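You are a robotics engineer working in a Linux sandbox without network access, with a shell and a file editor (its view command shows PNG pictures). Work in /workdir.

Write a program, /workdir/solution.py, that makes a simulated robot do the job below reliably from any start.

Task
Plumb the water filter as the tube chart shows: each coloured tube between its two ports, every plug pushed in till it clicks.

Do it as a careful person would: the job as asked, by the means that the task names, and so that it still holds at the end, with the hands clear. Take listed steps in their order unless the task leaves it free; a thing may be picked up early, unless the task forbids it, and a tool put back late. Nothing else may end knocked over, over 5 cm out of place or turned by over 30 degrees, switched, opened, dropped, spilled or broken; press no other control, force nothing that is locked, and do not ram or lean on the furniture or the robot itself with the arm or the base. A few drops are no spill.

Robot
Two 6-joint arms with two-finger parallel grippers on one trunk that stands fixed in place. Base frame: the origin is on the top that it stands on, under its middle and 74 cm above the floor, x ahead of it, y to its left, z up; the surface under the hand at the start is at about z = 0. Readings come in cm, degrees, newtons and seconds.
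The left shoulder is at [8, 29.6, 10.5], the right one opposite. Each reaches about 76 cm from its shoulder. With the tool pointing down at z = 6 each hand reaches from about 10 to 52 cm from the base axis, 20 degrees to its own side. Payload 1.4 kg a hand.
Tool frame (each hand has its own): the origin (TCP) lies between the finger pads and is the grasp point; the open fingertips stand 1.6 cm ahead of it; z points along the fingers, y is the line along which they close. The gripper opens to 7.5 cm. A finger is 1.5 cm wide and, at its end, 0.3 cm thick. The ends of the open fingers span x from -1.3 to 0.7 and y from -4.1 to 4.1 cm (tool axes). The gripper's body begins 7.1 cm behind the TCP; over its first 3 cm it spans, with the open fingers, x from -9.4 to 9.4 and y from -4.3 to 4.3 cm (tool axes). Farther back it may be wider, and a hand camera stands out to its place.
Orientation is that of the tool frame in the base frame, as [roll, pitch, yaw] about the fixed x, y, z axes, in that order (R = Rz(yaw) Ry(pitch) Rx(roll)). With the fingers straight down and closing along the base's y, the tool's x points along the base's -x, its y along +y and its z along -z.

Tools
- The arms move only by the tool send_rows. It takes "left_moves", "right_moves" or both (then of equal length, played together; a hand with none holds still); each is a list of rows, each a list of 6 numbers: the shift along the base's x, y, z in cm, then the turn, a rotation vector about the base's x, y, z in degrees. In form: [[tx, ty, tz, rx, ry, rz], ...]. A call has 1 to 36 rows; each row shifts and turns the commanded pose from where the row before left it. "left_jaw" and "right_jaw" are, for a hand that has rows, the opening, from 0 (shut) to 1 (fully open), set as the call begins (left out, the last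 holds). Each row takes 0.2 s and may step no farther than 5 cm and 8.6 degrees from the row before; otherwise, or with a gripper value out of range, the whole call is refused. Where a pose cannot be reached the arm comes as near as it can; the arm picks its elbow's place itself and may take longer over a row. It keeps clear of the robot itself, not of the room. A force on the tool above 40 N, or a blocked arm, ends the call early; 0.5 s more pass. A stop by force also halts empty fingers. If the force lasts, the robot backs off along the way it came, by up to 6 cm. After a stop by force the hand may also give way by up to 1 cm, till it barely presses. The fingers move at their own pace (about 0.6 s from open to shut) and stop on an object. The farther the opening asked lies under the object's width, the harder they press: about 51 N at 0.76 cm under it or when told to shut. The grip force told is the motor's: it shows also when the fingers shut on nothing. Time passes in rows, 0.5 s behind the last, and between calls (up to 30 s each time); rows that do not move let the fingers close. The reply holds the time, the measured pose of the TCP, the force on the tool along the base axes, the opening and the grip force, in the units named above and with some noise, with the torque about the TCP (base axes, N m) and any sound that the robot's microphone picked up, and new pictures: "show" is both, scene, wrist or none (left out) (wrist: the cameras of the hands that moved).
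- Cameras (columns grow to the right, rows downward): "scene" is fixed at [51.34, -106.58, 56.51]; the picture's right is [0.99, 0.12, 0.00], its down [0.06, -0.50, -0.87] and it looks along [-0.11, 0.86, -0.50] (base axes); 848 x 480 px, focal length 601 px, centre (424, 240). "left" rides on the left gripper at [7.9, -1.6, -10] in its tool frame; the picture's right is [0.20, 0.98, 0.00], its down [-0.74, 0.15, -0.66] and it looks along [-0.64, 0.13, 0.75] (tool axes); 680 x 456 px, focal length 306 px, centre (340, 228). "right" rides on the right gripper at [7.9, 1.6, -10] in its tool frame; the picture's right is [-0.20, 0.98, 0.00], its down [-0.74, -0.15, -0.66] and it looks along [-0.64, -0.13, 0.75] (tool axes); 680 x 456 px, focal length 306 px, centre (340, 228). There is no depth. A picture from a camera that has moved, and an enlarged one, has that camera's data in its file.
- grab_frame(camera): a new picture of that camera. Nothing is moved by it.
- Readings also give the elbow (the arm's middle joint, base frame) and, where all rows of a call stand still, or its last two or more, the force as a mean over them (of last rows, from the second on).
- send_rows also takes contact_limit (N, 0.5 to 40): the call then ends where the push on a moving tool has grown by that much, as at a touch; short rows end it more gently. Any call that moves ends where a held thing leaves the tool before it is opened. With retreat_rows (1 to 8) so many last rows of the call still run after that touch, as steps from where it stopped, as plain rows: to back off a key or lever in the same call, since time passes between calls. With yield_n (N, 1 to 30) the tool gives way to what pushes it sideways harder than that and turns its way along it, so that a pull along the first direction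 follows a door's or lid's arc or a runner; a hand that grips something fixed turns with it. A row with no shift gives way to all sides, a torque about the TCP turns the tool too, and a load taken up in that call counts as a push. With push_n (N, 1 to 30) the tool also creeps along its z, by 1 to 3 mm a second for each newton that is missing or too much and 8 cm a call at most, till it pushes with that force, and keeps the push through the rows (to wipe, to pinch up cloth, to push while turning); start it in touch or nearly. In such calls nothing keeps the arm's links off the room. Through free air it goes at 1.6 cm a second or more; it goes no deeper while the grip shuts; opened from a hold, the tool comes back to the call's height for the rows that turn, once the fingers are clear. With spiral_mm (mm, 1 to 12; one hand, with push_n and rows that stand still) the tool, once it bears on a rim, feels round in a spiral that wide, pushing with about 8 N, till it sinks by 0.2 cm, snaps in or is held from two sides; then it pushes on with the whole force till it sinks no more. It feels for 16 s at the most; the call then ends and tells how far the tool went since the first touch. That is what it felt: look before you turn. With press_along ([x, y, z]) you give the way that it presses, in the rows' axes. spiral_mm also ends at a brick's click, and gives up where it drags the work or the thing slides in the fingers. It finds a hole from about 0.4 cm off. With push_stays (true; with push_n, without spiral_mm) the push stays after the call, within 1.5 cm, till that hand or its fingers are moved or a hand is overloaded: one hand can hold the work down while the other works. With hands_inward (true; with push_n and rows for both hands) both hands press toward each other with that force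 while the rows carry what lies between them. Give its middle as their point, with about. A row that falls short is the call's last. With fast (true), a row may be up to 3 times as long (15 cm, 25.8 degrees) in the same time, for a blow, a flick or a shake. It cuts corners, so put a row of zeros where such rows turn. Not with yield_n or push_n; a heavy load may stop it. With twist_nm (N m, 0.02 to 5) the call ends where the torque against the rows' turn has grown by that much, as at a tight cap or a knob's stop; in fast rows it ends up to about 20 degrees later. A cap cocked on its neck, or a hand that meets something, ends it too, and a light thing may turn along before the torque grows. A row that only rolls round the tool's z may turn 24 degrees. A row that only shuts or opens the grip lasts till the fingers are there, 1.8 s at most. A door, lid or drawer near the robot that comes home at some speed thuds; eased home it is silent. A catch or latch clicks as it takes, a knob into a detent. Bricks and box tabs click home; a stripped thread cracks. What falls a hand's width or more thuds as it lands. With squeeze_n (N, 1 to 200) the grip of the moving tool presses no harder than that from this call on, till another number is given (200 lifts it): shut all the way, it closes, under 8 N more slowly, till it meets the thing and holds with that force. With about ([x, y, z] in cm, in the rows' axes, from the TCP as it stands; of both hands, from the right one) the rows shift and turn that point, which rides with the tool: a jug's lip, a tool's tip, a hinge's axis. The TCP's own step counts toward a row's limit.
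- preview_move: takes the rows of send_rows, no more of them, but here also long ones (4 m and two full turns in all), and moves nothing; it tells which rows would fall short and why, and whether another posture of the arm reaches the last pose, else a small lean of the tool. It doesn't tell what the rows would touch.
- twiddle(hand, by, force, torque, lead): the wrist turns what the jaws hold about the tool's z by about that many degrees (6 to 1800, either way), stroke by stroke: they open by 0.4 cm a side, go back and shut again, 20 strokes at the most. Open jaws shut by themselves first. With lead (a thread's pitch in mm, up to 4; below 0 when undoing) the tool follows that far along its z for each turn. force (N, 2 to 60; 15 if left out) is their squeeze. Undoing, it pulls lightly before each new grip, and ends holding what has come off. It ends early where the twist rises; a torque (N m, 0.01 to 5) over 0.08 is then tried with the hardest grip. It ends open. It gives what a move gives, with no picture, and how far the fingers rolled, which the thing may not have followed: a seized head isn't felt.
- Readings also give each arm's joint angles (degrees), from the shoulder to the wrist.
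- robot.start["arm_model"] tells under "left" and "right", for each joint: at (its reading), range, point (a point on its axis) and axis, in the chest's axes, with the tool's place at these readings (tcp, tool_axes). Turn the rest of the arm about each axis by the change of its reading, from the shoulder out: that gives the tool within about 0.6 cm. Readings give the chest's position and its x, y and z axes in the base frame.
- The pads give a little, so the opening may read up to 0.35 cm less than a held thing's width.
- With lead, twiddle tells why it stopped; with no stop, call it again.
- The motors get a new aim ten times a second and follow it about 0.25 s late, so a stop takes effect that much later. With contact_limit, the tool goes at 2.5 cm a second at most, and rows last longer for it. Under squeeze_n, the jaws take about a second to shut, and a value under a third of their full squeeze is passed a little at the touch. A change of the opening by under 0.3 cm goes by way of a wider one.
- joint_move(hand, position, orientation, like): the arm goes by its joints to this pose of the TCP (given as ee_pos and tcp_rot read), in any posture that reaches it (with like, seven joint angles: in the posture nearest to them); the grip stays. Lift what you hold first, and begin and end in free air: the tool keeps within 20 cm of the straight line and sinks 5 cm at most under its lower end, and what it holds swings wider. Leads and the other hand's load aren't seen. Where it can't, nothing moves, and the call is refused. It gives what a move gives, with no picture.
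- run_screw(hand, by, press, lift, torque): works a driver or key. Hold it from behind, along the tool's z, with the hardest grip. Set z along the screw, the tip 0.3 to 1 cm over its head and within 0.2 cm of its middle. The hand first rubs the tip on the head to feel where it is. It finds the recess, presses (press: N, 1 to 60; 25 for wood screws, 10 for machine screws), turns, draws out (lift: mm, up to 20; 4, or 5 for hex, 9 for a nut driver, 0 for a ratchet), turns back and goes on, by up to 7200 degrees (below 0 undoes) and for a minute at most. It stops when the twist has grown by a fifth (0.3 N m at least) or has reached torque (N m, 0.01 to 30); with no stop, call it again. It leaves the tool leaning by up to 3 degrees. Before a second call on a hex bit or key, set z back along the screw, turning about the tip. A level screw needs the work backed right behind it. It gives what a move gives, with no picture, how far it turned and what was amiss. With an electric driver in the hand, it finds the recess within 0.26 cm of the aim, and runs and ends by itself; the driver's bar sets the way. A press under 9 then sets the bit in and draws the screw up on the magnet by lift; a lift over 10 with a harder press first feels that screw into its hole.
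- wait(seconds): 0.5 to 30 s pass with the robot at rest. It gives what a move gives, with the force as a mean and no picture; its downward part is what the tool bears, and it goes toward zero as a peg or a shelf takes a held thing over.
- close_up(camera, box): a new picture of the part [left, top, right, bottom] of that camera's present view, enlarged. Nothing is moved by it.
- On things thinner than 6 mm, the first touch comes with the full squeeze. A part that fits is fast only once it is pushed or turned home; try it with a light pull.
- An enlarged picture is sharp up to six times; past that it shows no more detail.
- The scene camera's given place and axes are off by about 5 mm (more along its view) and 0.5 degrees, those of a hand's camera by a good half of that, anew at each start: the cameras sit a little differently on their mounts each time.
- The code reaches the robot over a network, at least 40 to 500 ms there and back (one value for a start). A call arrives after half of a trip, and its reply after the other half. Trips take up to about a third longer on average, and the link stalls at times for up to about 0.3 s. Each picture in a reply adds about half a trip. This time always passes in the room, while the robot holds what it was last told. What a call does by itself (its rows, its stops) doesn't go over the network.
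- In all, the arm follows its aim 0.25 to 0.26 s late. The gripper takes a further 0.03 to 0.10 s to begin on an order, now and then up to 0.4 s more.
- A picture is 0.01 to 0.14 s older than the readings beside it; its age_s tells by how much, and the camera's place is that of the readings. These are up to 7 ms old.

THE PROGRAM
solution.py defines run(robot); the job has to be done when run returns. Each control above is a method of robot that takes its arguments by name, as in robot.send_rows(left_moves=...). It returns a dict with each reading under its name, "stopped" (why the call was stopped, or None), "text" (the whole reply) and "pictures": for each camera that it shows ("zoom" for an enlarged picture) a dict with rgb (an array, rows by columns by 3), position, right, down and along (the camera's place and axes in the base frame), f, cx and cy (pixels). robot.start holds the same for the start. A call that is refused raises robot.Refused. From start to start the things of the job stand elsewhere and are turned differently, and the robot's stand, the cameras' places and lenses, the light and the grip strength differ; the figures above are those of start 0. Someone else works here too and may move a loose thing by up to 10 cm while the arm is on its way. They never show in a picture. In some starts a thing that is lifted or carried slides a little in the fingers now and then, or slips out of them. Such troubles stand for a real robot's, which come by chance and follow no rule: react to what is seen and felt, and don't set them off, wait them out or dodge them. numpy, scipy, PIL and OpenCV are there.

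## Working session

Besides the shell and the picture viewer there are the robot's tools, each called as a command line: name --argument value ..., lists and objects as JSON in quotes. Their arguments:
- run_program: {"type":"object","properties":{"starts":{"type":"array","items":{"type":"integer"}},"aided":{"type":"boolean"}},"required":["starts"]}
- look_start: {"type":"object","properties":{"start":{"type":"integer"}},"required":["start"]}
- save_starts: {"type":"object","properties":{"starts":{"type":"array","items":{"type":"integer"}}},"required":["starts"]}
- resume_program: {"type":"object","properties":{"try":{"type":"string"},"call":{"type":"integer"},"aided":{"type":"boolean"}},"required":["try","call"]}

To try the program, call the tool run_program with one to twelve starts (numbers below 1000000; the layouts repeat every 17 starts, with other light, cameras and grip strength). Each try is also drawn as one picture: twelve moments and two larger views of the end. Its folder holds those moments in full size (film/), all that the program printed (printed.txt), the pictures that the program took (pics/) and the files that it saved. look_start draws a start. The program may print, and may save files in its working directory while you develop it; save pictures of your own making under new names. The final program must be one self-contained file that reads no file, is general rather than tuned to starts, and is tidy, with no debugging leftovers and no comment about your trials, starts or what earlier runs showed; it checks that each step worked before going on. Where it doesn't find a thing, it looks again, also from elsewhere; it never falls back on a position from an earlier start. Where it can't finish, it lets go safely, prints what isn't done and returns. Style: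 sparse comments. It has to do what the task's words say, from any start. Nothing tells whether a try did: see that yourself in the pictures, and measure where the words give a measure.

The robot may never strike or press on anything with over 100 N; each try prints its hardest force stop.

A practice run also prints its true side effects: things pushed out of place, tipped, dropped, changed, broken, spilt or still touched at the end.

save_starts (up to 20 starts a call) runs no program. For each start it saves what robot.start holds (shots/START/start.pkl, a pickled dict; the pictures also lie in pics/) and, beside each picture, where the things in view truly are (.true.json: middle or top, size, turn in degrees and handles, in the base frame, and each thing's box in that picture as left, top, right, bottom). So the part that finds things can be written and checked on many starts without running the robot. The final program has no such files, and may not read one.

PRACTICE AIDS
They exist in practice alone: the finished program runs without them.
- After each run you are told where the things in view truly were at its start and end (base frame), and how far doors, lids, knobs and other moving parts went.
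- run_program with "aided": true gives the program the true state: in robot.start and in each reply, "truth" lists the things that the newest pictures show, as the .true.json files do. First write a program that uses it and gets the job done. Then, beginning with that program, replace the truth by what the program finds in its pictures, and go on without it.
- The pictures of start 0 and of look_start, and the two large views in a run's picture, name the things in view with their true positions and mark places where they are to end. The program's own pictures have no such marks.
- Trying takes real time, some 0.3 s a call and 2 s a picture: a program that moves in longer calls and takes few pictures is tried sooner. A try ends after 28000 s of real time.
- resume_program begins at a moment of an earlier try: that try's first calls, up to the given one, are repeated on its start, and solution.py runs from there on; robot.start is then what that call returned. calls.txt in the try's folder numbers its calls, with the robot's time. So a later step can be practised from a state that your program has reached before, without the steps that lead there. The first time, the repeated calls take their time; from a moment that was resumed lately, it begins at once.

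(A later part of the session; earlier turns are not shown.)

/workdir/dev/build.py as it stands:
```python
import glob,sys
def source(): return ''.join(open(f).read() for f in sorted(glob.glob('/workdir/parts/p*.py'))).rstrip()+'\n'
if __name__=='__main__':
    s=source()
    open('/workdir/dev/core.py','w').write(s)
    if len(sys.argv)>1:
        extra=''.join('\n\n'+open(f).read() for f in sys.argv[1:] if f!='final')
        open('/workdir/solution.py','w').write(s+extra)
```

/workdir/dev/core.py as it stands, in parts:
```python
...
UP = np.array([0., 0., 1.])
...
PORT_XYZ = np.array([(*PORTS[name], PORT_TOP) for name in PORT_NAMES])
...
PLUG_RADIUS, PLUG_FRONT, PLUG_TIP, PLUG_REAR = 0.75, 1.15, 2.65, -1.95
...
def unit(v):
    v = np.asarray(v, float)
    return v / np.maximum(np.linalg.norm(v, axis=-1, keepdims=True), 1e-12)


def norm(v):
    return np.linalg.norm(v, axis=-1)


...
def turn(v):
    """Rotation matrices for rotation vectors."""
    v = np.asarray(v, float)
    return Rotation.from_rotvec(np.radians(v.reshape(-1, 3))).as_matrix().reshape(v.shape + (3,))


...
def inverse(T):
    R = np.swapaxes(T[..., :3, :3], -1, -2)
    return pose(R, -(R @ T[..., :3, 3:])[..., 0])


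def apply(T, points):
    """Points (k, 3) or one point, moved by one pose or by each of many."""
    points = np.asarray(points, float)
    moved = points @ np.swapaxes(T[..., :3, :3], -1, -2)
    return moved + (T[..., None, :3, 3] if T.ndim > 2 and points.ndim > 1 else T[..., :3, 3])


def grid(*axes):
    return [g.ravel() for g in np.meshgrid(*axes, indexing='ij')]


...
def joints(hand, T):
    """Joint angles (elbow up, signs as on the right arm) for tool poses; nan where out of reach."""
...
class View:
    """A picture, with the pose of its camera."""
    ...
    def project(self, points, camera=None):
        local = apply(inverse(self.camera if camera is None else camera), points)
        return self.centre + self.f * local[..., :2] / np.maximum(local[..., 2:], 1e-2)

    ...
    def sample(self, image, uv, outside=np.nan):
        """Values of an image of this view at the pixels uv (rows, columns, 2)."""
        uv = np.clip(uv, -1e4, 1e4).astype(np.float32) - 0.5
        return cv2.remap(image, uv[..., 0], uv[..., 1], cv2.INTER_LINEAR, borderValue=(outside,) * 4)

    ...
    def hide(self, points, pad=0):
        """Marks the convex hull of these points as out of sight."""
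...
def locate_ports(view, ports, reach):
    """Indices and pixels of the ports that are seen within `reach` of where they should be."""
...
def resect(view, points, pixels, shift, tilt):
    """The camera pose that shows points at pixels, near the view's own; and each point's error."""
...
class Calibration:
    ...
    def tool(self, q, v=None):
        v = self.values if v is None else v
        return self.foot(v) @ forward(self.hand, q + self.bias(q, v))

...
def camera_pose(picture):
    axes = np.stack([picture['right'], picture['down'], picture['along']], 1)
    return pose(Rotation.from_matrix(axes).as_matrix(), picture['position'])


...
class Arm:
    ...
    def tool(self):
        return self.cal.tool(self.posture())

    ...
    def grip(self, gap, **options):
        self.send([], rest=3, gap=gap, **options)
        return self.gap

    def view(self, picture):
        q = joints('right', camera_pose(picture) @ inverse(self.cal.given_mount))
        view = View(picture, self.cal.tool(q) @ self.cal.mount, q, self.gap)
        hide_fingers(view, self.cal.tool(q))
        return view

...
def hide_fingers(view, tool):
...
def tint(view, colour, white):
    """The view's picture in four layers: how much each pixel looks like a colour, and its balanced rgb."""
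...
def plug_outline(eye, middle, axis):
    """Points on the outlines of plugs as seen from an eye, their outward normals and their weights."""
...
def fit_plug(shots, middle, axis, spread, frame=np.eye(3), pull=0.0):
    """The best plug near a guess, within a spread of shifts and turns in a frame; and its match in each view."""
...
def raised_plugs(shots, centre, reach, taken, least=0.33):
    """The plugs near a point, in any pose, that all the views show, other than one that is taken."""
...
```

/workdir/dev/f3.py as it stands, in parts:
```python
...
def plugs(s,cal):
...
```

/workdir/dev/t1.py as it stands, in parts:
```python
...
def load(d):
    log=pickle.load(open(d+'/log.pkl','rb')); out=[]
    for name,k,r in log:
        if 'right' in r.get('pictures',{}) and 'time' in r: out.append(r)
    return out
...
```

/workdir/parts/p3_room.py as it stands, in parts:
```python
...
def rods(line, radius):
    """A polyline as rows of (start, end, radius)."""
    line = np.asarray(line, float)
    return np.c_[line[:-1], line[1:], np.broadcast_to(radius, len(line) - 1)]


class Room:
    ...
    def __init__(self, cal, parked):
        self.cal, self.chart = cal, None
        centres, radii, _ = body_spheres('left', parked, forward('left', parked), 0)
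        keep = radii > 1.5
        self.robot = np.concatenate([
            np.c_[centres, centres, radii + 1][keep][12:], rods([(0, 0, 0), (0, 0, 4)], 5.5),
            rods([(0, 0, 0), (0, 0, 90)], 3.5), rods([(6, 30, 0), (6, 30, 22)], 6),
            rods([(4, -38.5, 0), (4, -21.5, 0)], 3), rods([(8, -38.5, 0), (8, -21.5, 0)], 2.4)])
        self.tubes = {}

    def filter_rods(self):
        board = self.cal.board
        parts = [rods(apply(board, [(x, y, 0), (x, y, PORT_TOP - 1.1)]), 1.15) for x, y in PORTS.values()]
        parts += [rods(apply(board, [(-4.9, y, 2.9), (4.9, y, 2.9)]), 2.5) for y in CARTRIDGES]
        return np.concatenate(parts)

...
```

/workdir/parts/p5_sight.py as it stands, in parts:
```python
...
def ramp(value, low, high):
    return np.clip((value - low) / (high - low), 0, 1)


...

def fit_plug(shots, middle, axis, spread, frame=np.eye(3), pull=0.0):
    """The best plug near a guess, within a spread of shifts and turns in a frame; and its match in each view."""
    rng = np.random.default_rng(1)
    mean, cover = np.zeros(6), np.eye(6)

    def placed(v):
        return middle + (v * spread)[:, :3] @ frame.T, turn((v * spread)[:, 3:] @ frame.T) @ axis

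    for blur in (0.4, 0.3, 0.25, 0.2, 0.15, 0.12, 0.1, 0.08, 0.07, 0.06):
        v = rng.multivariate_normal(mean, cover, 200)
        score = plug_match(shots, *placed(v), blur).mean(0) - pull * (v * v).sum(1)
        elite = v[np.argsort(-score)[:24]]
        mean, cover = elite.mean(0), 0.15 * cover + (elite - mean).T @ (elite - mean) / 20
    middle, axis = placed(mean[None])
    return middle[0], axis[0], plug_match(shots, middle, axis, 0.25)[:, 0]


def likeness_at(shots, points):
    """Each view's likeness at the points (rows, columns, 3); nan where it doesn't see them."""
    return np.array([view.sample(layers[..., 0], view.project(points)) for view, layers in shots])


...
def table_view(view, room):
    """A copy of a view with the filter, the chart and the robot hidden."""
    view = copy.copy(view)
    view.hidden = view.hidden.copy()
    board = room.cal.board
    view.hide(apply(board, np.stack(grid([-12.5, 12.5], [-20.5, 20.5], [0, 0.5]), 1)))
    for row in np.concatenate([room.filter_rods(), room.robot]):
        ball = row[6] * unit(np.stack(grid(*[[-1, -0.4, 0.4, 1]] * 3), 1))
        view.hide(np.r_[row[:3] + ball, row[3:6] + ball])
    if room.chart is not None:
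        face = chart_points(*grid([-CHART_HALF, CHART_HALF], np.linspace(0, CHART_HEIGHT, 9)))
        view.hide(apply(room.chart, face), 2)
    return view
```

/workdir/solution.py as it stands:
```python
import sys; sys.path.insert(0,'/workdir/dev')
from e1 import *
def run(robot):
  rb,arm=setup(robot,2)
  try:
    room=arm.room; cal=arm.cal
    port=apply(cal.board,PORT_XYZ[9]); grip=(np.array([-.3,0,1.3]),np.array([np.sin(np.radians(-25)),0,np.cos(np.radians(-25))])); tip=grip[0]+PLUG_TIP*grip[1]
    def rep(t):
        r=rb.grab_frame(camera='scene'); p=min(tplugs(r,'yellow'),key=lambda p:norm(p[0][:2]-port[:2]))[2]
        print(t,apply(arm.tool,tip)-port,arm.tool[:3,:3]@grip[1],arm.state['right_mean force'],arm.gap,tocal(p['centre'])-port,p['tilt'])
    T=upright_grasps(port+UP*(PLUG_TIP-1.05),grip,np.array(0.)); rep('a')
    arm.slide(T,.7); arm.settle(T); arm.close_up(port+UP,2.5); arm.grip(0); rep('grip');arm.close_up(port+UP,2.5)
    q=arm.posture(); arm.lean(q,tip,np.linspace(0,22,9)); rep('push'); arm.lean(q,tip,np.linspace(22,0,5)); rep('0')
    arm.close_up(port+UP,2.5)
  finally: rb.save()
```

View /workdir/pics/a.png

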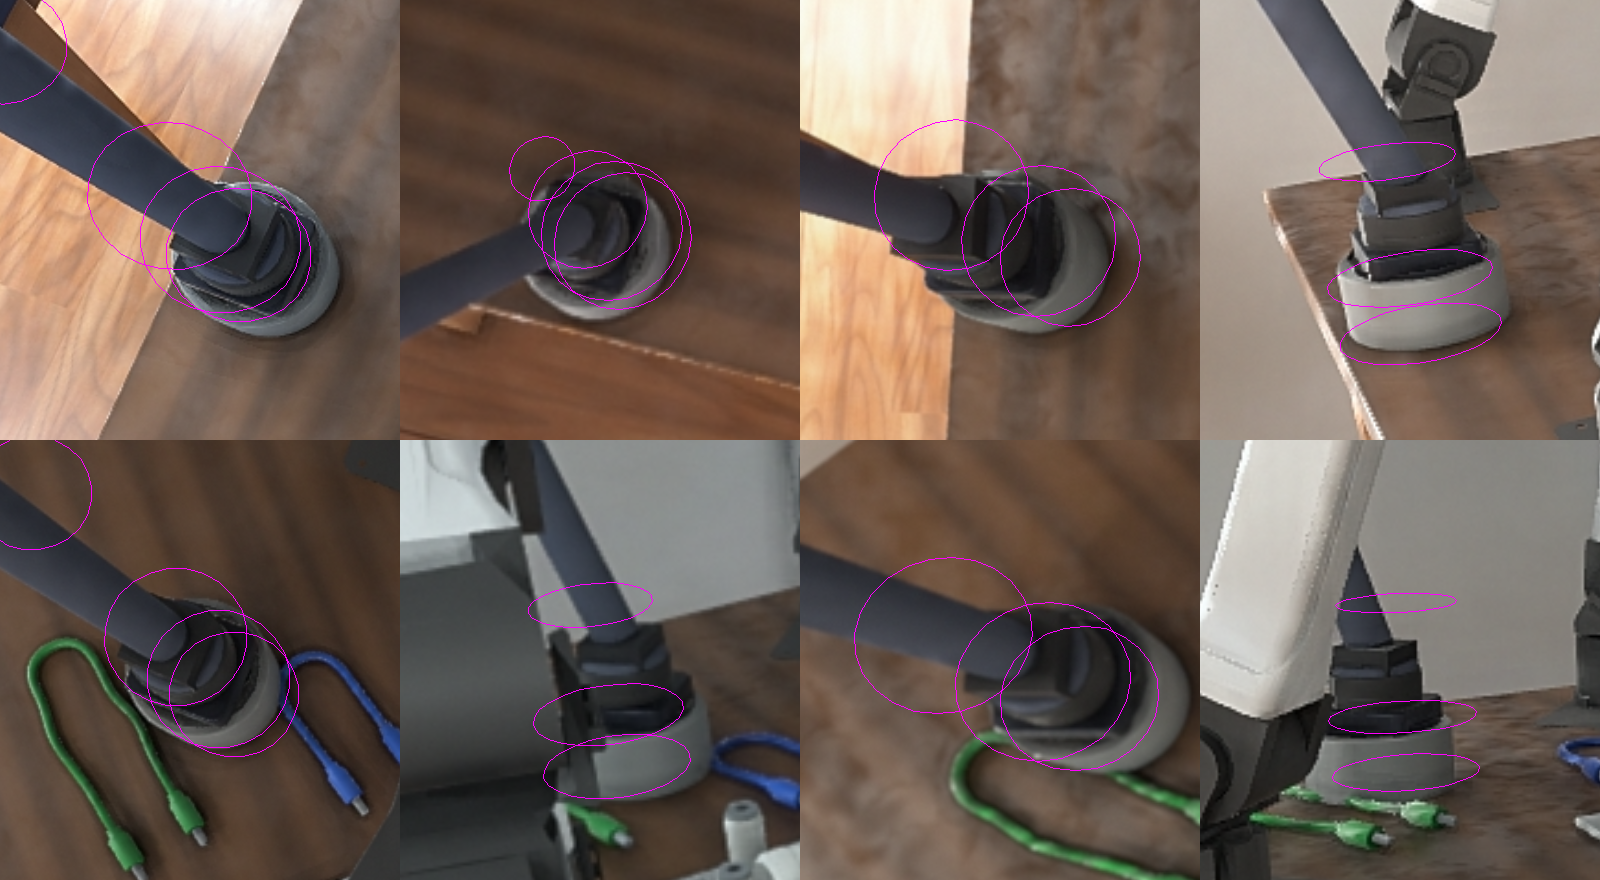

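```bash
cd /workdir; python3 - <<'E'
p='parts/p3_room.py'; s=open(p).read()
s=s.replace("""rods([(0, 0, 0), (0, 0, 4)], 5.5),
            rods([(0, 0, 0), (0, 0, 90)], 3.5), rods""","""rods([(0, 0, 0), (0, 0, 4)], 6.5),
            rods([(0, 0, 8), (-18, 0, 70)], 4), rods""")
open(p,'w').write(s)
p='parts/p5_sight.py'; s=open(p).read()
s=s.replace("""    for row in np.concatenate([room.filter_rods(), room.robot]):
        ball = row[6] * unit(np.stack(grid(*[[-1, -0.4, 0.4, 1]] * 3), 1))
        view.hide(np.r_[row[:3] + ball, row[3:6] + ball])""","""    ball = unit(np.stack(grid(*[[-1, -0.4, 0.4, 1]] * 3), 1))
    for row in np.concatenate([room.filter_rods(), room.robot]):
        view.hide(np.maximum(np.r_[row[:3] + row[6] * ball, row[3:6] + row[6] * ball], [-99, -99, 0]))""")
open(p,'w').write(s)
E
cd dev; python3 build.py; python3 c4.py
```

```text
0 [162.83 166.91 165.69] chart [20.68  2.2 ] -5.3 [ 0 11] [ 1 10] [2 9] [3 8] [5 6] [4 7] 6.8s | red 0.89 0.86 ora 0.89 0.87 yel 0.86 0.86 gre 0.77 0.77 blu 0.89 0.86 bla 0.68 0.67 17.2s
1 [166.18 179.39 190.09] chart [18.6   2.68] 10.1 [ 0 11] [ 1 10] [2 9] [3 8] [5 6] [4 7] 6.0s | red 0.85 0.77 ora 0.94 0.83 yel 0.77 0.76 gre 0.82 0.78 blu 0.87 0.82 bla 0.64 0.62 16.5s
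2 [180.58 185.58 178.  ] chart [20.32  7.6 ] -0.9 [ 0 11] [ 1 10] [2 9] [3 8] [5 6] [4 7] 4.4s | red 0.84 0.71 ora 0.91 0.86 yel 0.89 0.83 gre 0.79 0.79 blu 0.82 0.78 bla 0.61 0.61 14.1s
3 [199.94 196.65 186.98] chart [20.52 -1.68] 4.9 [ 0 11] [ 1 10] [2 9] [3 8] [5 6] [4 7] 3.6s | red 0.90 0.90 ora 0.94 0.82 yel 0.83 0.80 gre 0.80 0.78 blu 0.92 0.90 bla 0.66 0.64 12.9s
5 [180.34 182.82 179.13] chart [18.08 -0.6 ] 8.1 [ 0 11] [ 1 10] [2 9] [3 8] [5 6] [4 7] 4.1s | red 0.85 0.82 ora 0.86 0.79 yel 0.85 0.85 gre 0.82 0.79 blu 0.85 0.73 bla 0.62 0.60 15.0s
6 [167.12 177.42 188.46] chart [16.12 -2.48] -4.4 [ 0 11] [ 1 10] [2 9] [3 8] [5 6] [4 7] 3.8s | red 0.90 0.90 ora 0.96 0.93 yel 0.83 0.81 gre 0.86 0.85 blu 0.93 0.91 bla 0.55 0.44 12.7s
9 [187.55 184.38 176.1 ] chart [20.12 -7.2 ] -1.4 [ 0 11] [ 1 10] [2 9] [3 8] [5 6] [4 7] 5.2s | red 0.83 0.82 ora 0.89 0.84 yel 0.86 0.81 gre 0.73 0.72 blu 0.85 0.82 bla 0.65 0.64 13.5s
10 [160.95 165.47 166.51] chart [17.28  0.04] -1.4 [ 0 11] [ 1 10] [2 9] [3 8] [5 6] [4 7] 4.1s | red 0.82 0.82 ora 0.89 0.87 yel 0.94 0.87 gre 0.87 0.85 blu 0.90 0.86 bla 0.64 0.64 13.3s
11 [163.4  166.74 168.21] chart [16.2 -3.8] -0.3 [ 0 11] [ 1 10] [2 9] [3 8] [5 6] [4 7] 3.6s | red 0.81 0.80 ora 0.84 0.81 yel 0.83 0.79 gre 0.79 0.79 blu 0.77 0.76 bla 0.59 0.55 12.2s
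12 [171.08 174.3  173.92] chart [17.92 -6.68] 1.8 [ 0 11] [ 1 10] [2 9] [3 8] [5 6] [4 7] 3.2s | red 0.83 0.71 ora 0.91 0.89 yel 0.93 0.83 gre 0.78 0.68 blu 0.90 0.85 bla 0.63 0.63 13.9s
13 [176.66 178.64 175.  ] chart [16.8  -0.88] -1.8 [ 0 11] [ 1 10] [2 9] [3 8] [5 6] [4 7] 3.9s | red 0.87 0.85 ora 0.89 0.89 yel 0.86 0.84 gre 0.83 0.80 blu 0.90 0.83 bla 0.63 0.61 12.6s
```

View /workdir/pics/a.png

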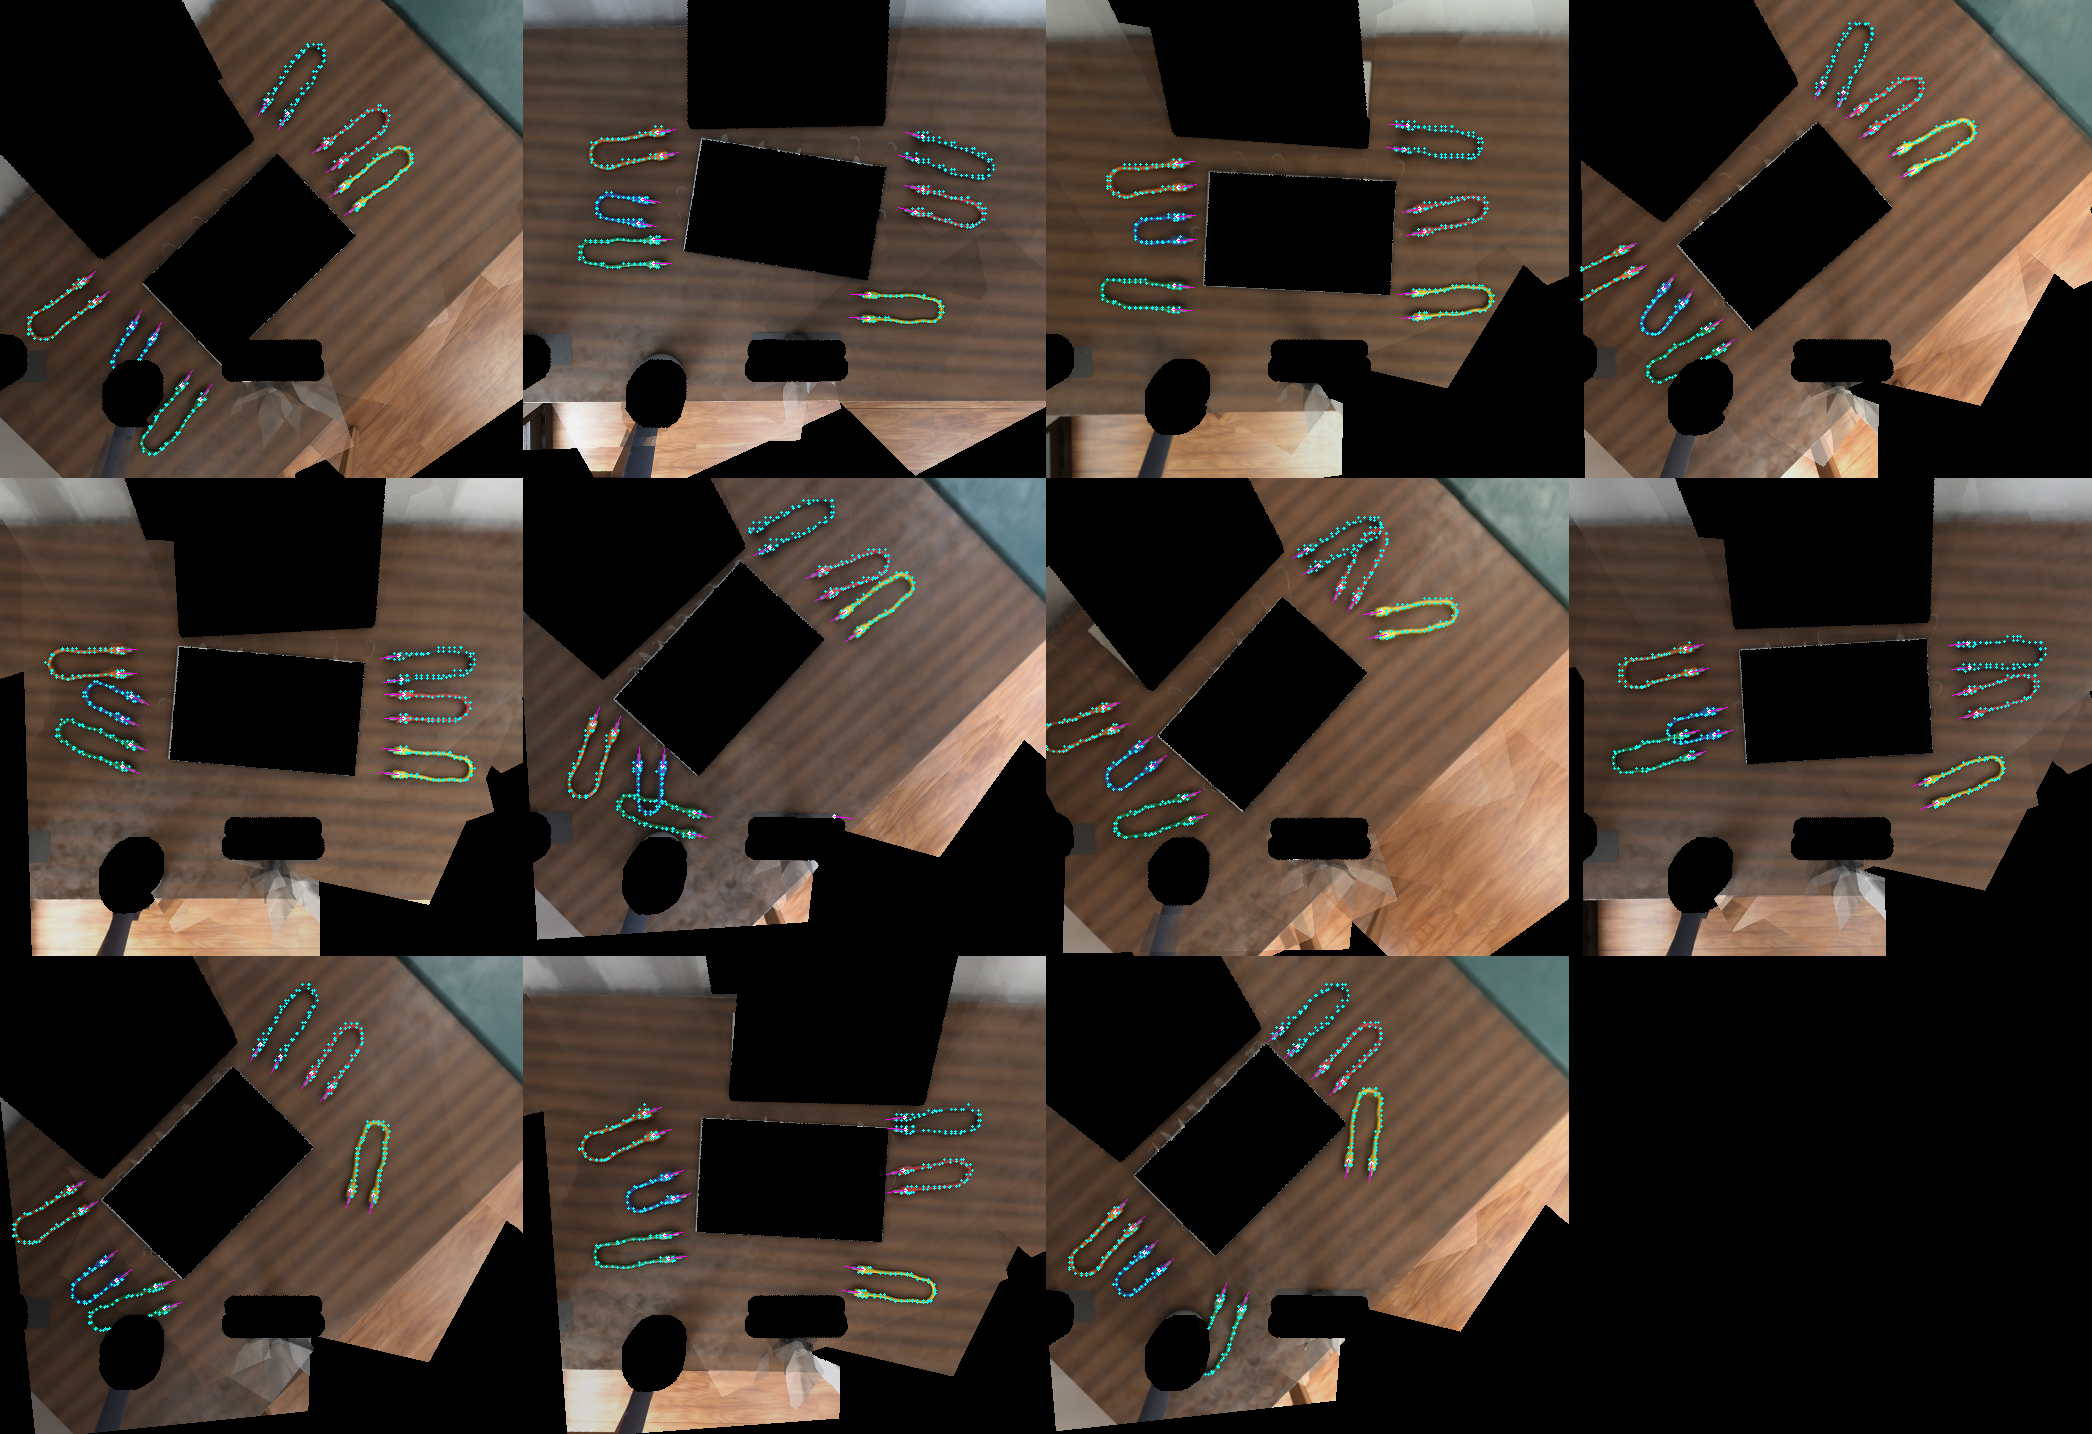

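```bash
cd /workdir/dev
cat > viz.py <<'E'
from core import *
def draw(view,plugs,centre=None,half=3.2,size=400,layer=None):
    c=plugs[0][0] if centre is None else centre
    k=view.f/norm(c-view.camera[:3,3]); z=size/2/half/k; u=view.project(c)
    src=view.rgb if layer is None else np.repeat(np.nan_to_num(layer[...,:1],nan=.3)*255,3,2).astype(np.uint8)
    im=cv2.warpAffine(src,np.array([[z,0,size/2-z*(u[0]-.5)-.5],[0,z,size/2-z*(u[1]-.5)-.5]]),(size,size))
    f=lambda X:((view.project(X)-u)*z+size/2).round().astype(int)
    for j,p in enumerate(plugs):
        P,N,w=plug_outline(view.camera[:3,3],p[0][None],p[1][None]); col=[(255,0,255),(0,255,255),(255,255,255)][j%3]
        for x,ww in zip(f(P[0]),w[0]):
            if ww>.1: cv2.circle(im,tuple(map(int,x)),2,col,-1)
        cv2.drawMarker(im,tuple(map(int,f(p[0]+PLUG_TIP*p[1]))),col,cv2.MARKER_CROSS,10)
    return im
def sheet(ims,cols=4,out='/workdir/pics/a.png'):
    ims=list(ims)+[ims[0]*0]*(-len(ims)%cols)
    cv2.imwrite(out,np.vstack([np.hstack(ims[k:k+cols]) for k in range(0,len(ims),cols)])[...,::-1])
E
cat > c7.py <<'E'
from e1 import *
from viz import *
cal=pickle.load(open('cals.pkl','rb'))[2][1]; white=np.array([180.6,185.6,178])
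def views(d):
    log=pickle.load(open(f'../runs/{d}_start2/log.pkl','rb')); out=[]; gap=3
    for i,(n,k,r) in enumerate(log):
        gap=r.get('right_grip_width',gap)
        for cam,p in r.get('pictures',{}).items():
            if cam=='right' or k.get('camera')=='right':
                q=joints('right',camera_pose(p)@inverse(cal.given_mount)); v=View(p,cal.tool(q)@cal.mount,q,gap); hide_fingers(v,cal.tool(q)); v.r=r; v.i=i; out.append(v)
    return out
vs=views('016'); print([(v.i,int(v.f),v.gap) for v in vs])
for w,z in ((1,2),(3,4),(5,6)):
    P=apply(cal.board,PORT_XYZ); f,px=locate_ports(vs[w],P,.5); C,e=resect(vs[w],P[f],px,.2,.5); print(f,e,C[:3,3]-vs[w].camera[:3,3]); vs[w].camera=vs[z].camera=C
port=P[2]; ims=[]
for sel in ((1,3),(1,5),(3,5),(2,4),(2,6),(4,6),(2,4,6),(0,1)):
    t=time.time(); shots=[(vs[k],tint(vs[k],'yellow',white)) for k in sel]
    r=raised_plugs(shots,port+[4,0,1],7,port+1.15*UP); print(sel,r,'%.1fs'%(time.time()-t))
    if sel==(2,4,6): ims+=[draw(v,r) for v,_ in shots]
def inhand(v,theta,g):
    T=cal.tool(v.q); a=np.array([np.sin(np.radians(theta)),0,np.cos(np.radians(theta))]); sh=[(v,tint(v,'yellow',white))]
    m,ax,sc=fit_plug(sh,apply(T,g),T[:3,:3]@a,[.3,.15,.3,1.5,6,1.5],T[:3,:3],.01)
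    l=T[:3,:3].T@ax; print(v.i,int(v.f),apply(inverse(T),m),'th %.1f side %.1f'%(np.degrees(np.arctan2(l[0],l[2])),np.degrees(l[1])),sc)
    ims.append(draw(v,[(m,ax)],half=1.6))
for v in vs[-3:-1]: inhand(v,-25,np.array([-.3,0,1.3]))
for d in ('010','013'):
  for v in views(d):
    if v.gap<1.5 and v.gap>1 and v.f>1000: inhand(v,-45,np.array([-.6,0,1.8]))
sheet(ims)
E
python3 c7.py
```

```text
[(1, 306, 3.01), (4, 306, 3.01), (5, 877, 3.01), (7, 306, 3.01), (8, 860, 3.01), (10, 306, 3.01), (11, 872, 3.01), (13, 306, 3.57), (18, 306, 3.57), (23, 1269, 1.36), (31, 306, 1.36), (32, 1269, 1.36)]
[ 3  4  9 11] [0.12 0.11 0.26 0.13] [-0.1   0.01 -0.1 ]
[ 0  1  8  9 11] [0.15 0.1  0.07 0.14 0.11] [-0.03  0.02 -0.05]
[0 1] [0. 0.] [-0.01  0.07  0.01]
(1, 3) [(array([ 29.86, -20.74,   8.48]), array([-0.07, -0.17, -0.98]), np.float64(0.8945518140758358)), (array([ 28.1 , -23.32,  12.62]), array([-0.05, -0.18, -0.98]), np.float64(0.5375763728575866))] 1.2s
(1, 5) [(array([ 29.84, -20.76,   8.51]), array([-0.08, -0.18, -0.98]), np.float64(0.9679442354324097)), (array([ 28.71, -22.92,  11.72]), array([-0.03, -0.16, -0.99]), np.float64(0.5039969177545227))] 1.1s
(3, 5) [(array([ 29.93, -20.77,   8.46]), array([-0.17, -0.13, -0.98]), np.float64(0.8829199102508783))] 1.6s
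(2, 4) [(array([ 29.86, -20.73,   8.47]), array([-0.05, -0.16, -0.99]), np.float64(0.9138286884916388)), (array([ 28.16, -23.22,  12.53]), array([-0.06, -0.2 , -0.98]), np.float64(0.5608107960085725))] 1.4s
(2, 6) [(array([ 29.85, -20.74,   8.49]), array([-0.07, -0.17, -0.98]), np.float64(1.01399901120048)), (array([ 29.66, -20.66,   9.86]), array([-0.23,  0.01,  0.97]), np.float64(0.6412517782484514))] 1.6s
(4, 6) [(array([ 30.01, -20.79,   8.39]), array([-0.26, -0.1 , -0.96]), np.float64(1.0337962663319713)), (array([ 34.53, -22.38,   5.01]), array([-0.95, -0.19, -0.25]), np.float64(0.38144825082187783))] 2.0s
(2, 4, 6) [(array([ 29.86, -20.74,   8.49]), array([-0.07, -0.16, -0.98]), np.float64(0.9744324092060794)), (array([ 34.88, -22.53,   4.73]), array([-0.97, -0.16, -0.21]), np.float64(0.34849072896341704))] 2.5s
(0, 1) [(array([ 30.04, -20.51,   8.08]), array([-0.21, -0.53, -0.82]), np.float64(0.8737010786504367))] 1.2s
23 1269 [-0.3  -0.12  1.31] th -32.3 side -0.6 [0.36]
31 306 [-0.29 -0.18  1.23] th -31.0 side -0.3 [0.33]
34 1280 [-0.59  0.01  1.86] th -43.7 side -0.0 [0.24]
36 1280 [-0.4  -0.19  1.89] th -43.0 side 0.9 [0.25]
43 1280 [-0.41 -0.2   1.86] th -45.3 side 0.2 [0.31]
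15 1309 [-0.63 -0.12  1.77] th -46.7 side -0.0 [0.27]
```

View /workdir/pics/a.png

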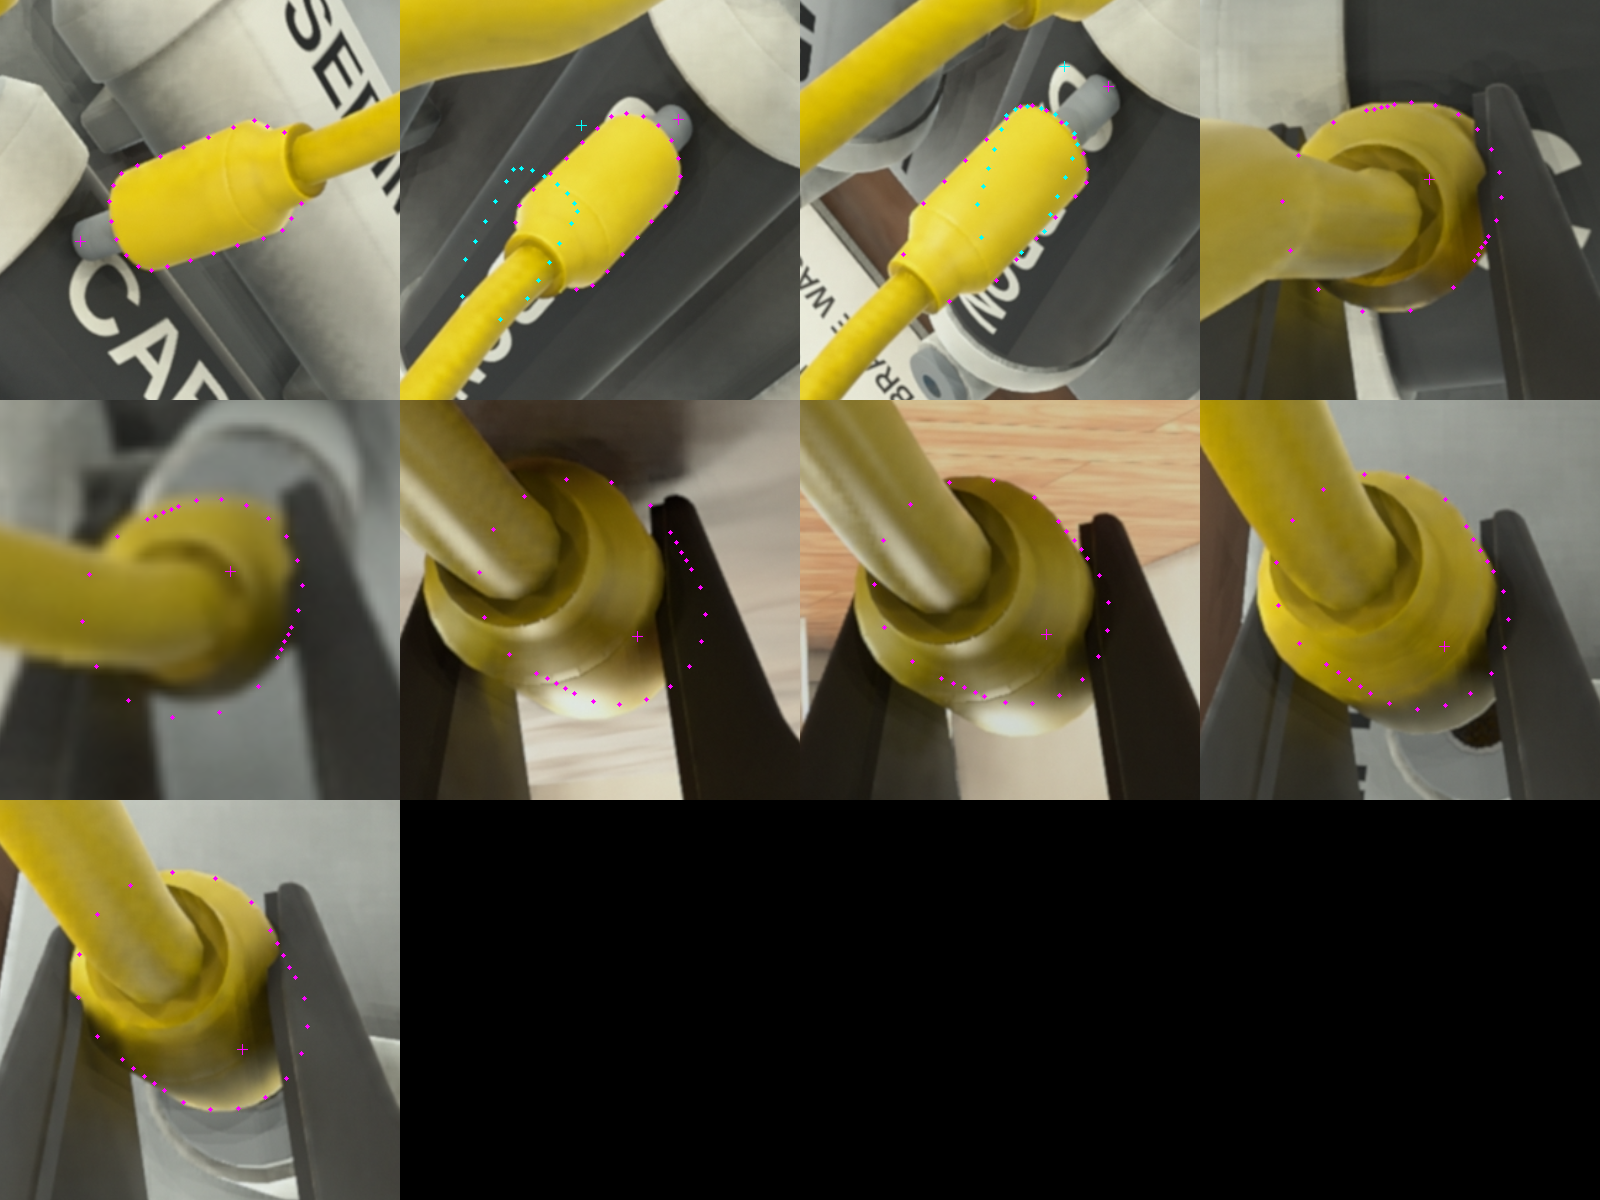

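```bash
cd /workdir; python3 - <<'E'
p='parts/p5_sight.py'; s=open(p).read()
old=s[s.index("def fit_plug("):s.index("def likeness_at(")]
new='''def held_match(shots, middle, axis, blur):
    """The like for a plug seen from behind, by the edges of its neck, its shoulder and its front."""
    (view, layers), eye = shots[0], shots[0][0].camera[:3, 3]
    along, radius = np.repeat([[PLUG_REAR, -PLUG_FRONT, PLUG_FRONT], [0.46, PLUG_RADIUS, PLUG_RADIUS]], 24, 1)
    phi = np.radians(np.arange(72) * 15.)[:, None]
    across = unit(np.cross(axis, view.camera[:3, 1]))[:, None]
    out = np.cos(phi) * across + np.sin(phi) * np.cross(axis[:, None], across)
    points = middle[:, None] + along[:, None] * axis[:, None] + radius[:, None] * out
    facing = ramp((unit(eye - points) * out).sum(-1), -0.02, 0.02)
    weight = np.c_[np.full((len(middle), 24), 0.5), 1 - 0.5 * facing[:, 24:48], facing[:, 48:]]
    inner, outer = (view.sample(layers, view.project(points + k * 0.55 * blur * out)) for k in (-1, 1))
    step = np.sqrt(np.minimum(abs(inner - outer)[..., 1:].max(-1) / 0.25, 1))
    rim = np.c_[0 * facing[:, :24], 1 - facing[:, 24:48], facing[:, 48:]]
    edge = np.nan_to_num(step - 0.3 + rim * (0.5 * inner[..., 0] - 0.8 * outer[..., 0]))
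    return ((edge * weight).sum(1) / 36 + 0.3 * np.nan_to_num(inner[:, 24:48, 0]).mean(1))[None]


def fit_plug(shots, middle, axis, spread, frame=np.eye(3), match=plug_match, pull=0.0, count=200):
    """The best plug near a guess, within a spread of shifts and turns in a frame; and its match in each view."""
    rng = np.random.default_rng(1)
    mean, cover = np.zeros(6), np.eye(6)

    def placed(v):
        return middle + (v * spread)[:, :3] @ frame.T, turn((v * spread)[:, 3:] @ frame.T) @ axis

    for blur in (0.35, 0.25, 0.2, 0.15, 0.12, 0.1, 0.08, 0.07, 0.06):
        v = rng.multivariate_normal(mean, cover, count)
        score = match(shots, *placed(v), blur).mean(0) - pull * (v * v).sum(1)
        elite = v[np.argsort(-score)[:12 + count // 20]]
        mean, cover = elite.mean(0), 0.15 * cover + 1.2 * (elite - mean).T @ (elite - mean) / len(elite)
    middle, axis = placed(mean[None])
    return middle[0], axis[0], match(shots, middle, axis, 0.25 if match is plug_match else 0.08)[:, 0]


def held_plug(shot, tool, grip):
    """How a plug sits in the fingers (middle and axis in the tool's axes), and how well that matches."""
    R = tool[:3, :3]
    frame = R @ np.stack([np.cross([0, 1, 0], grip[1]), [0, 1, 0], grip[1]], 1)
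    middle, axis, match = fit_plug([shot], apply(tool, grip[0]), R @ grip[1], [0.25, 0.1, 0.4, 1, 5, 0], frame,
                                   held_match, 0.004, 1500)
    return (apply(inverse(tool), middle), axis @ R), match[0]


'''
s=s.replace(old,new); open(p,'w').write(s)
p='dev/c7.py'; s=open(p).read()
s=s[:s.index("for sel in")]+'''def inhand(v,theta,g):
    T=cal.tool(v.q); a=np.array([np.sin(np.radians(theta)),0,np.cos(np.radians(theta))]); v.hidden[:]=0; sh=(v,tint(v,'yellow',white)); t=time.time()
    (m,l),sc=held_plug(sh,T,(g,a))
    print(v.i,int(v.f),m,'th %.1f side %.1f'%(np.degrees(np.arctan2(l[0],l[2])),np.degrees(l[1])),'%.2f'%sc,'tip',m+2.65*l,'%.1fs'%(time.time()-t))
    ims.append(draw(v,[(apply(T,m),T[:3,:3]@l)],half=1.6))
for v in vs[-3:]: inhand(v,-25,np.array([-.3,0,1.3]))
for v in views('017'):
    if v.f>1000 and v.gap<1.5: inhand(v,-25,np.array([-.3,0,1.3]))
for d in ('010','013'):
  for v in views(d):
    if v.gap<1.5 and v.gap>1 and v.f>1000: inhand(v,-45,np.array([0,0,1.1]))
sheet(ims)
'''
open(p,'w').write(s)
E
cd dev; python3 build.py; python3 c7.py
```

```text
[(1, 306, 3.01), (4, 306, 3.01), (5, 877, 3.01), (7, 306, 3.01), (8, 860, 3.01), (10, 306, 3.01), (11, 872, 3.01), (13, 306, 3.57), (18, 306, 3.57), (23, 1269, 1.36), (31, 306, 1.36), (32, 1269, 1.36)]
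[ 3  4  9 11] [0.12 0.11 0.26 0.13] [-0.1   0.01 -0.1 ]
[ 0  1  8  9 11] [0.15 0.1  0.07 0.14 0.11] [-0.03  0.02 -0.05]
[0 1] [0. 0.] [-0.01  0.07  0.01]
23 1269 [-0.38 -0.12  1.48] th -32.7 side -1.8 0.71 tip [-1.81 -0.21  3.7 ] 0.6s
31 306 [-0.3  -0.16  1.36] th -32.8 side -2.1 0.63 tip [-1.74 -0.25  3.59] 0.5s
32 1269 [-0.37 -0.13  1.43] th -33.0 side -1.4 0.71 tip [-1.81 -0.2   3.65] 0.5s
6 1342 [-0.21 -0.09  1.33] th -27.7 side -0.6 0.78 tip [-1.44 -0.11  3.68] 0.5s
11 1292 [-0.29 -0.1   1.45] th -27.5 side -0.5 0.76 tip [-1.51 -0.12  3.8 ] 0.5s
34 1280 [ 0.27 -0.14  0.92] th -41.6 side -0.6 0.71 tip [-1.49 -0.17  2.9 ] 0.6s
36 1280 [ 0.27 -0.17  1.07] th -36.9 side -1.5 0.77 tip [-1.32 -0.24  3.19] 0.6s
43 1280 [ 0.35 -0.14  0.91] th -36.0 side -1.6 0.92 tip [-1.2  -0.21  3.05] 0.5s
15 1309 [-0.5  -0.13  1.6 ] th -47.3 side -0.4 0.77 tip [-2.45 -0.14  3.4 ] 0.4s
```

View /workdir/pics/a.png

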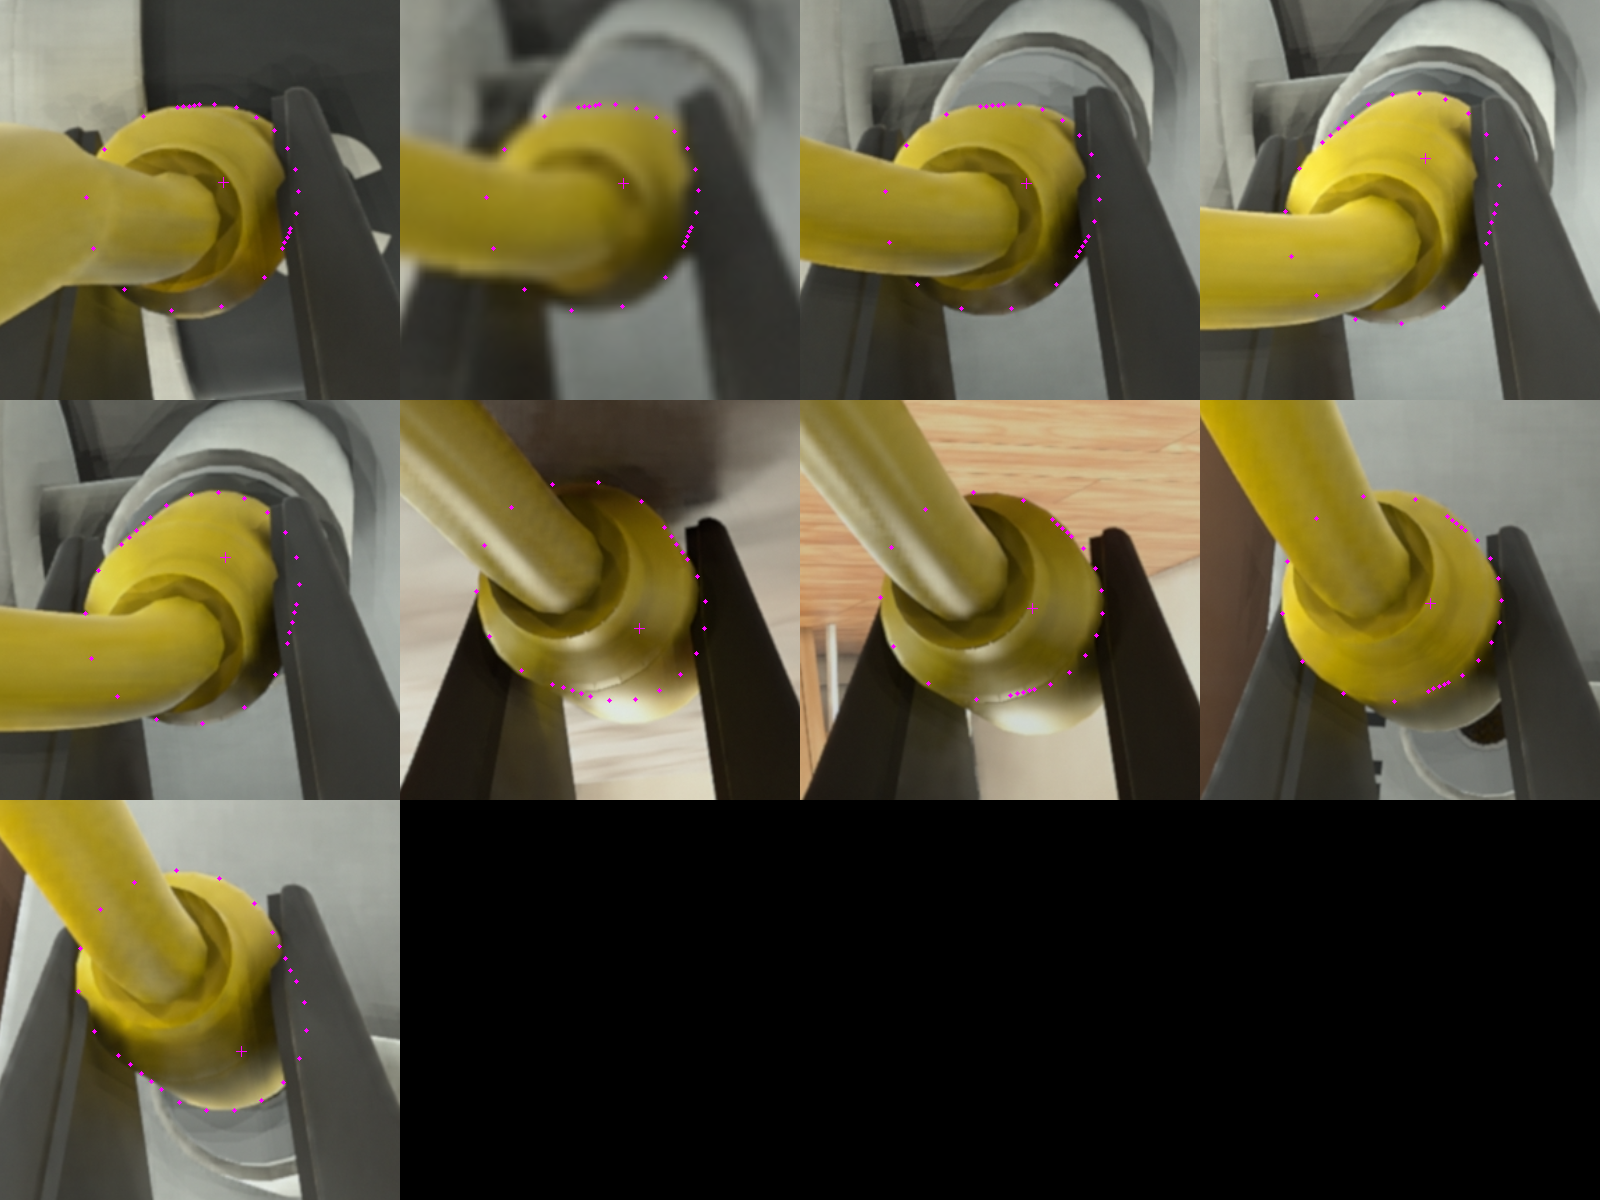

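```bash
cd /workdir; python3 - <<'E'
p='parts/p5_sight.py'; s=open(p).read()
old=s[s.index("    facing = ramp((unit(eye - points)"):s.index("def fit_plug(")]
new='''    facing = (unit(eye - points) * out).sum(-1)
    neck, shoulder, front = np.split(facing, 3, 1)
    rim = np.c_[0 * neck, ramp(shoulder, 0.02, -0.02), ramp(front, -0.02, 0.02)]
    weight = rim + 0.6 * np.c_[np.ones_like(neck), ramp(shoulder, 0.03, 0.1), 0 * front]
    inner, outer = (view.sample(layers, view.project(points + k * 0.55 * blur * out)) for k in (-1, 1))
    step = np.sqrt(np.minimum(abs(inner - outer)[..., 1:].max(-1) / 0.25, 1))
    edge = np.nan_to_num(weight * (step - 0.25) - 0.5 * rim * outer[..., 0])
    return (edge.sum(1) / 36 + 0.3 * np.nan_to_num(inner[:, 24:48, 0]).mean(1))[None]


'''
s=s.replace(old,new); open(p,'w').write(s)
p='dev/viz.py'; s=open(p).read()
s=s.replace("def draw(view,plugs,centre=None,half=3.2,size=400,layer=None):","def draw(view,plugs,centre=None,half=3.2,size=400,layer=None,rings=False):")
s=s.replace("        for x,ww in zip(f(P[0]),w[0]):","""        if rings:
            u_=unit(np.cross(p[1],view.camera[:3,1])); v_=np.cross(p[1],u_); ph=np.radians(np.arange(24)*15.)[:,None]
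            for t,r,cc in ((PLUG_REAR,.46,(0,255,255)),(-1.15,.75,(255,0,255)),(1.15,.75,(255,255,255))):
                for x in f(p[0]+t*p[1]+r*(np.cos(ph)*u_+np.sin(ph)*v_)): cv2.circle(im,tuple(map(int,x)),1,cc,-1)
            w=0*w
        for x,ww in zip(f(P[0]),w[0]):""")
open(p,'w').write(s)
E
cd dev; sed -i 's/half=1.6))/half=1.4,rings=True))/' c7.py; python3 build.py; python3 c7.py | tail -9
```

```text
23 1269 [-0.23 -0.1   1.26] th -32.6 side -1.6 0.62 tip [-1.66 -0.17  3.49] 0.9s
31 306 [0.08 0.05 1.29] th -17.3 side 1.1 0.60 tip [-0.71  0.11  3.81] 0.7s
32 1269 [0.13 0.02 1.2 ] th -18.7 side 0.4 0.67 tip [-0.72  0.04  3.71] 0.6s
6 1342 [-0.02 -0.01  1.46] th -19.9 side 0.4 0.78 tip [-0.92  0.01  3.95] 0.7s
11 1292 [-0.09 -0.08  1.39] th -21.8 side -0.9 0.66 tip [-1.07 -0.13  3.85] 0.7s
34 1280 [ 0.43 -0.06  0.47] th -45.1 side -0.3 0.73 tip [-1.44 -0.08  2.34] 0.6s
36 1280 [ 0.29 -0.08  0.7 ] th -45.7 side -0.7 0.76 tip [-1.61 -0.12  2.55] 0.6s
43 1280 [ 0.37 -0.04  0.56] th -45.7 side 0.1 0.81 tip [-1.53 -0.03  2.41] 0.5s
15 1309 [-0.76 -0.23  1.98] th -51.1 side -0.7 0.73 tip [-2.83 -0.26  3.65] 0.5s
```

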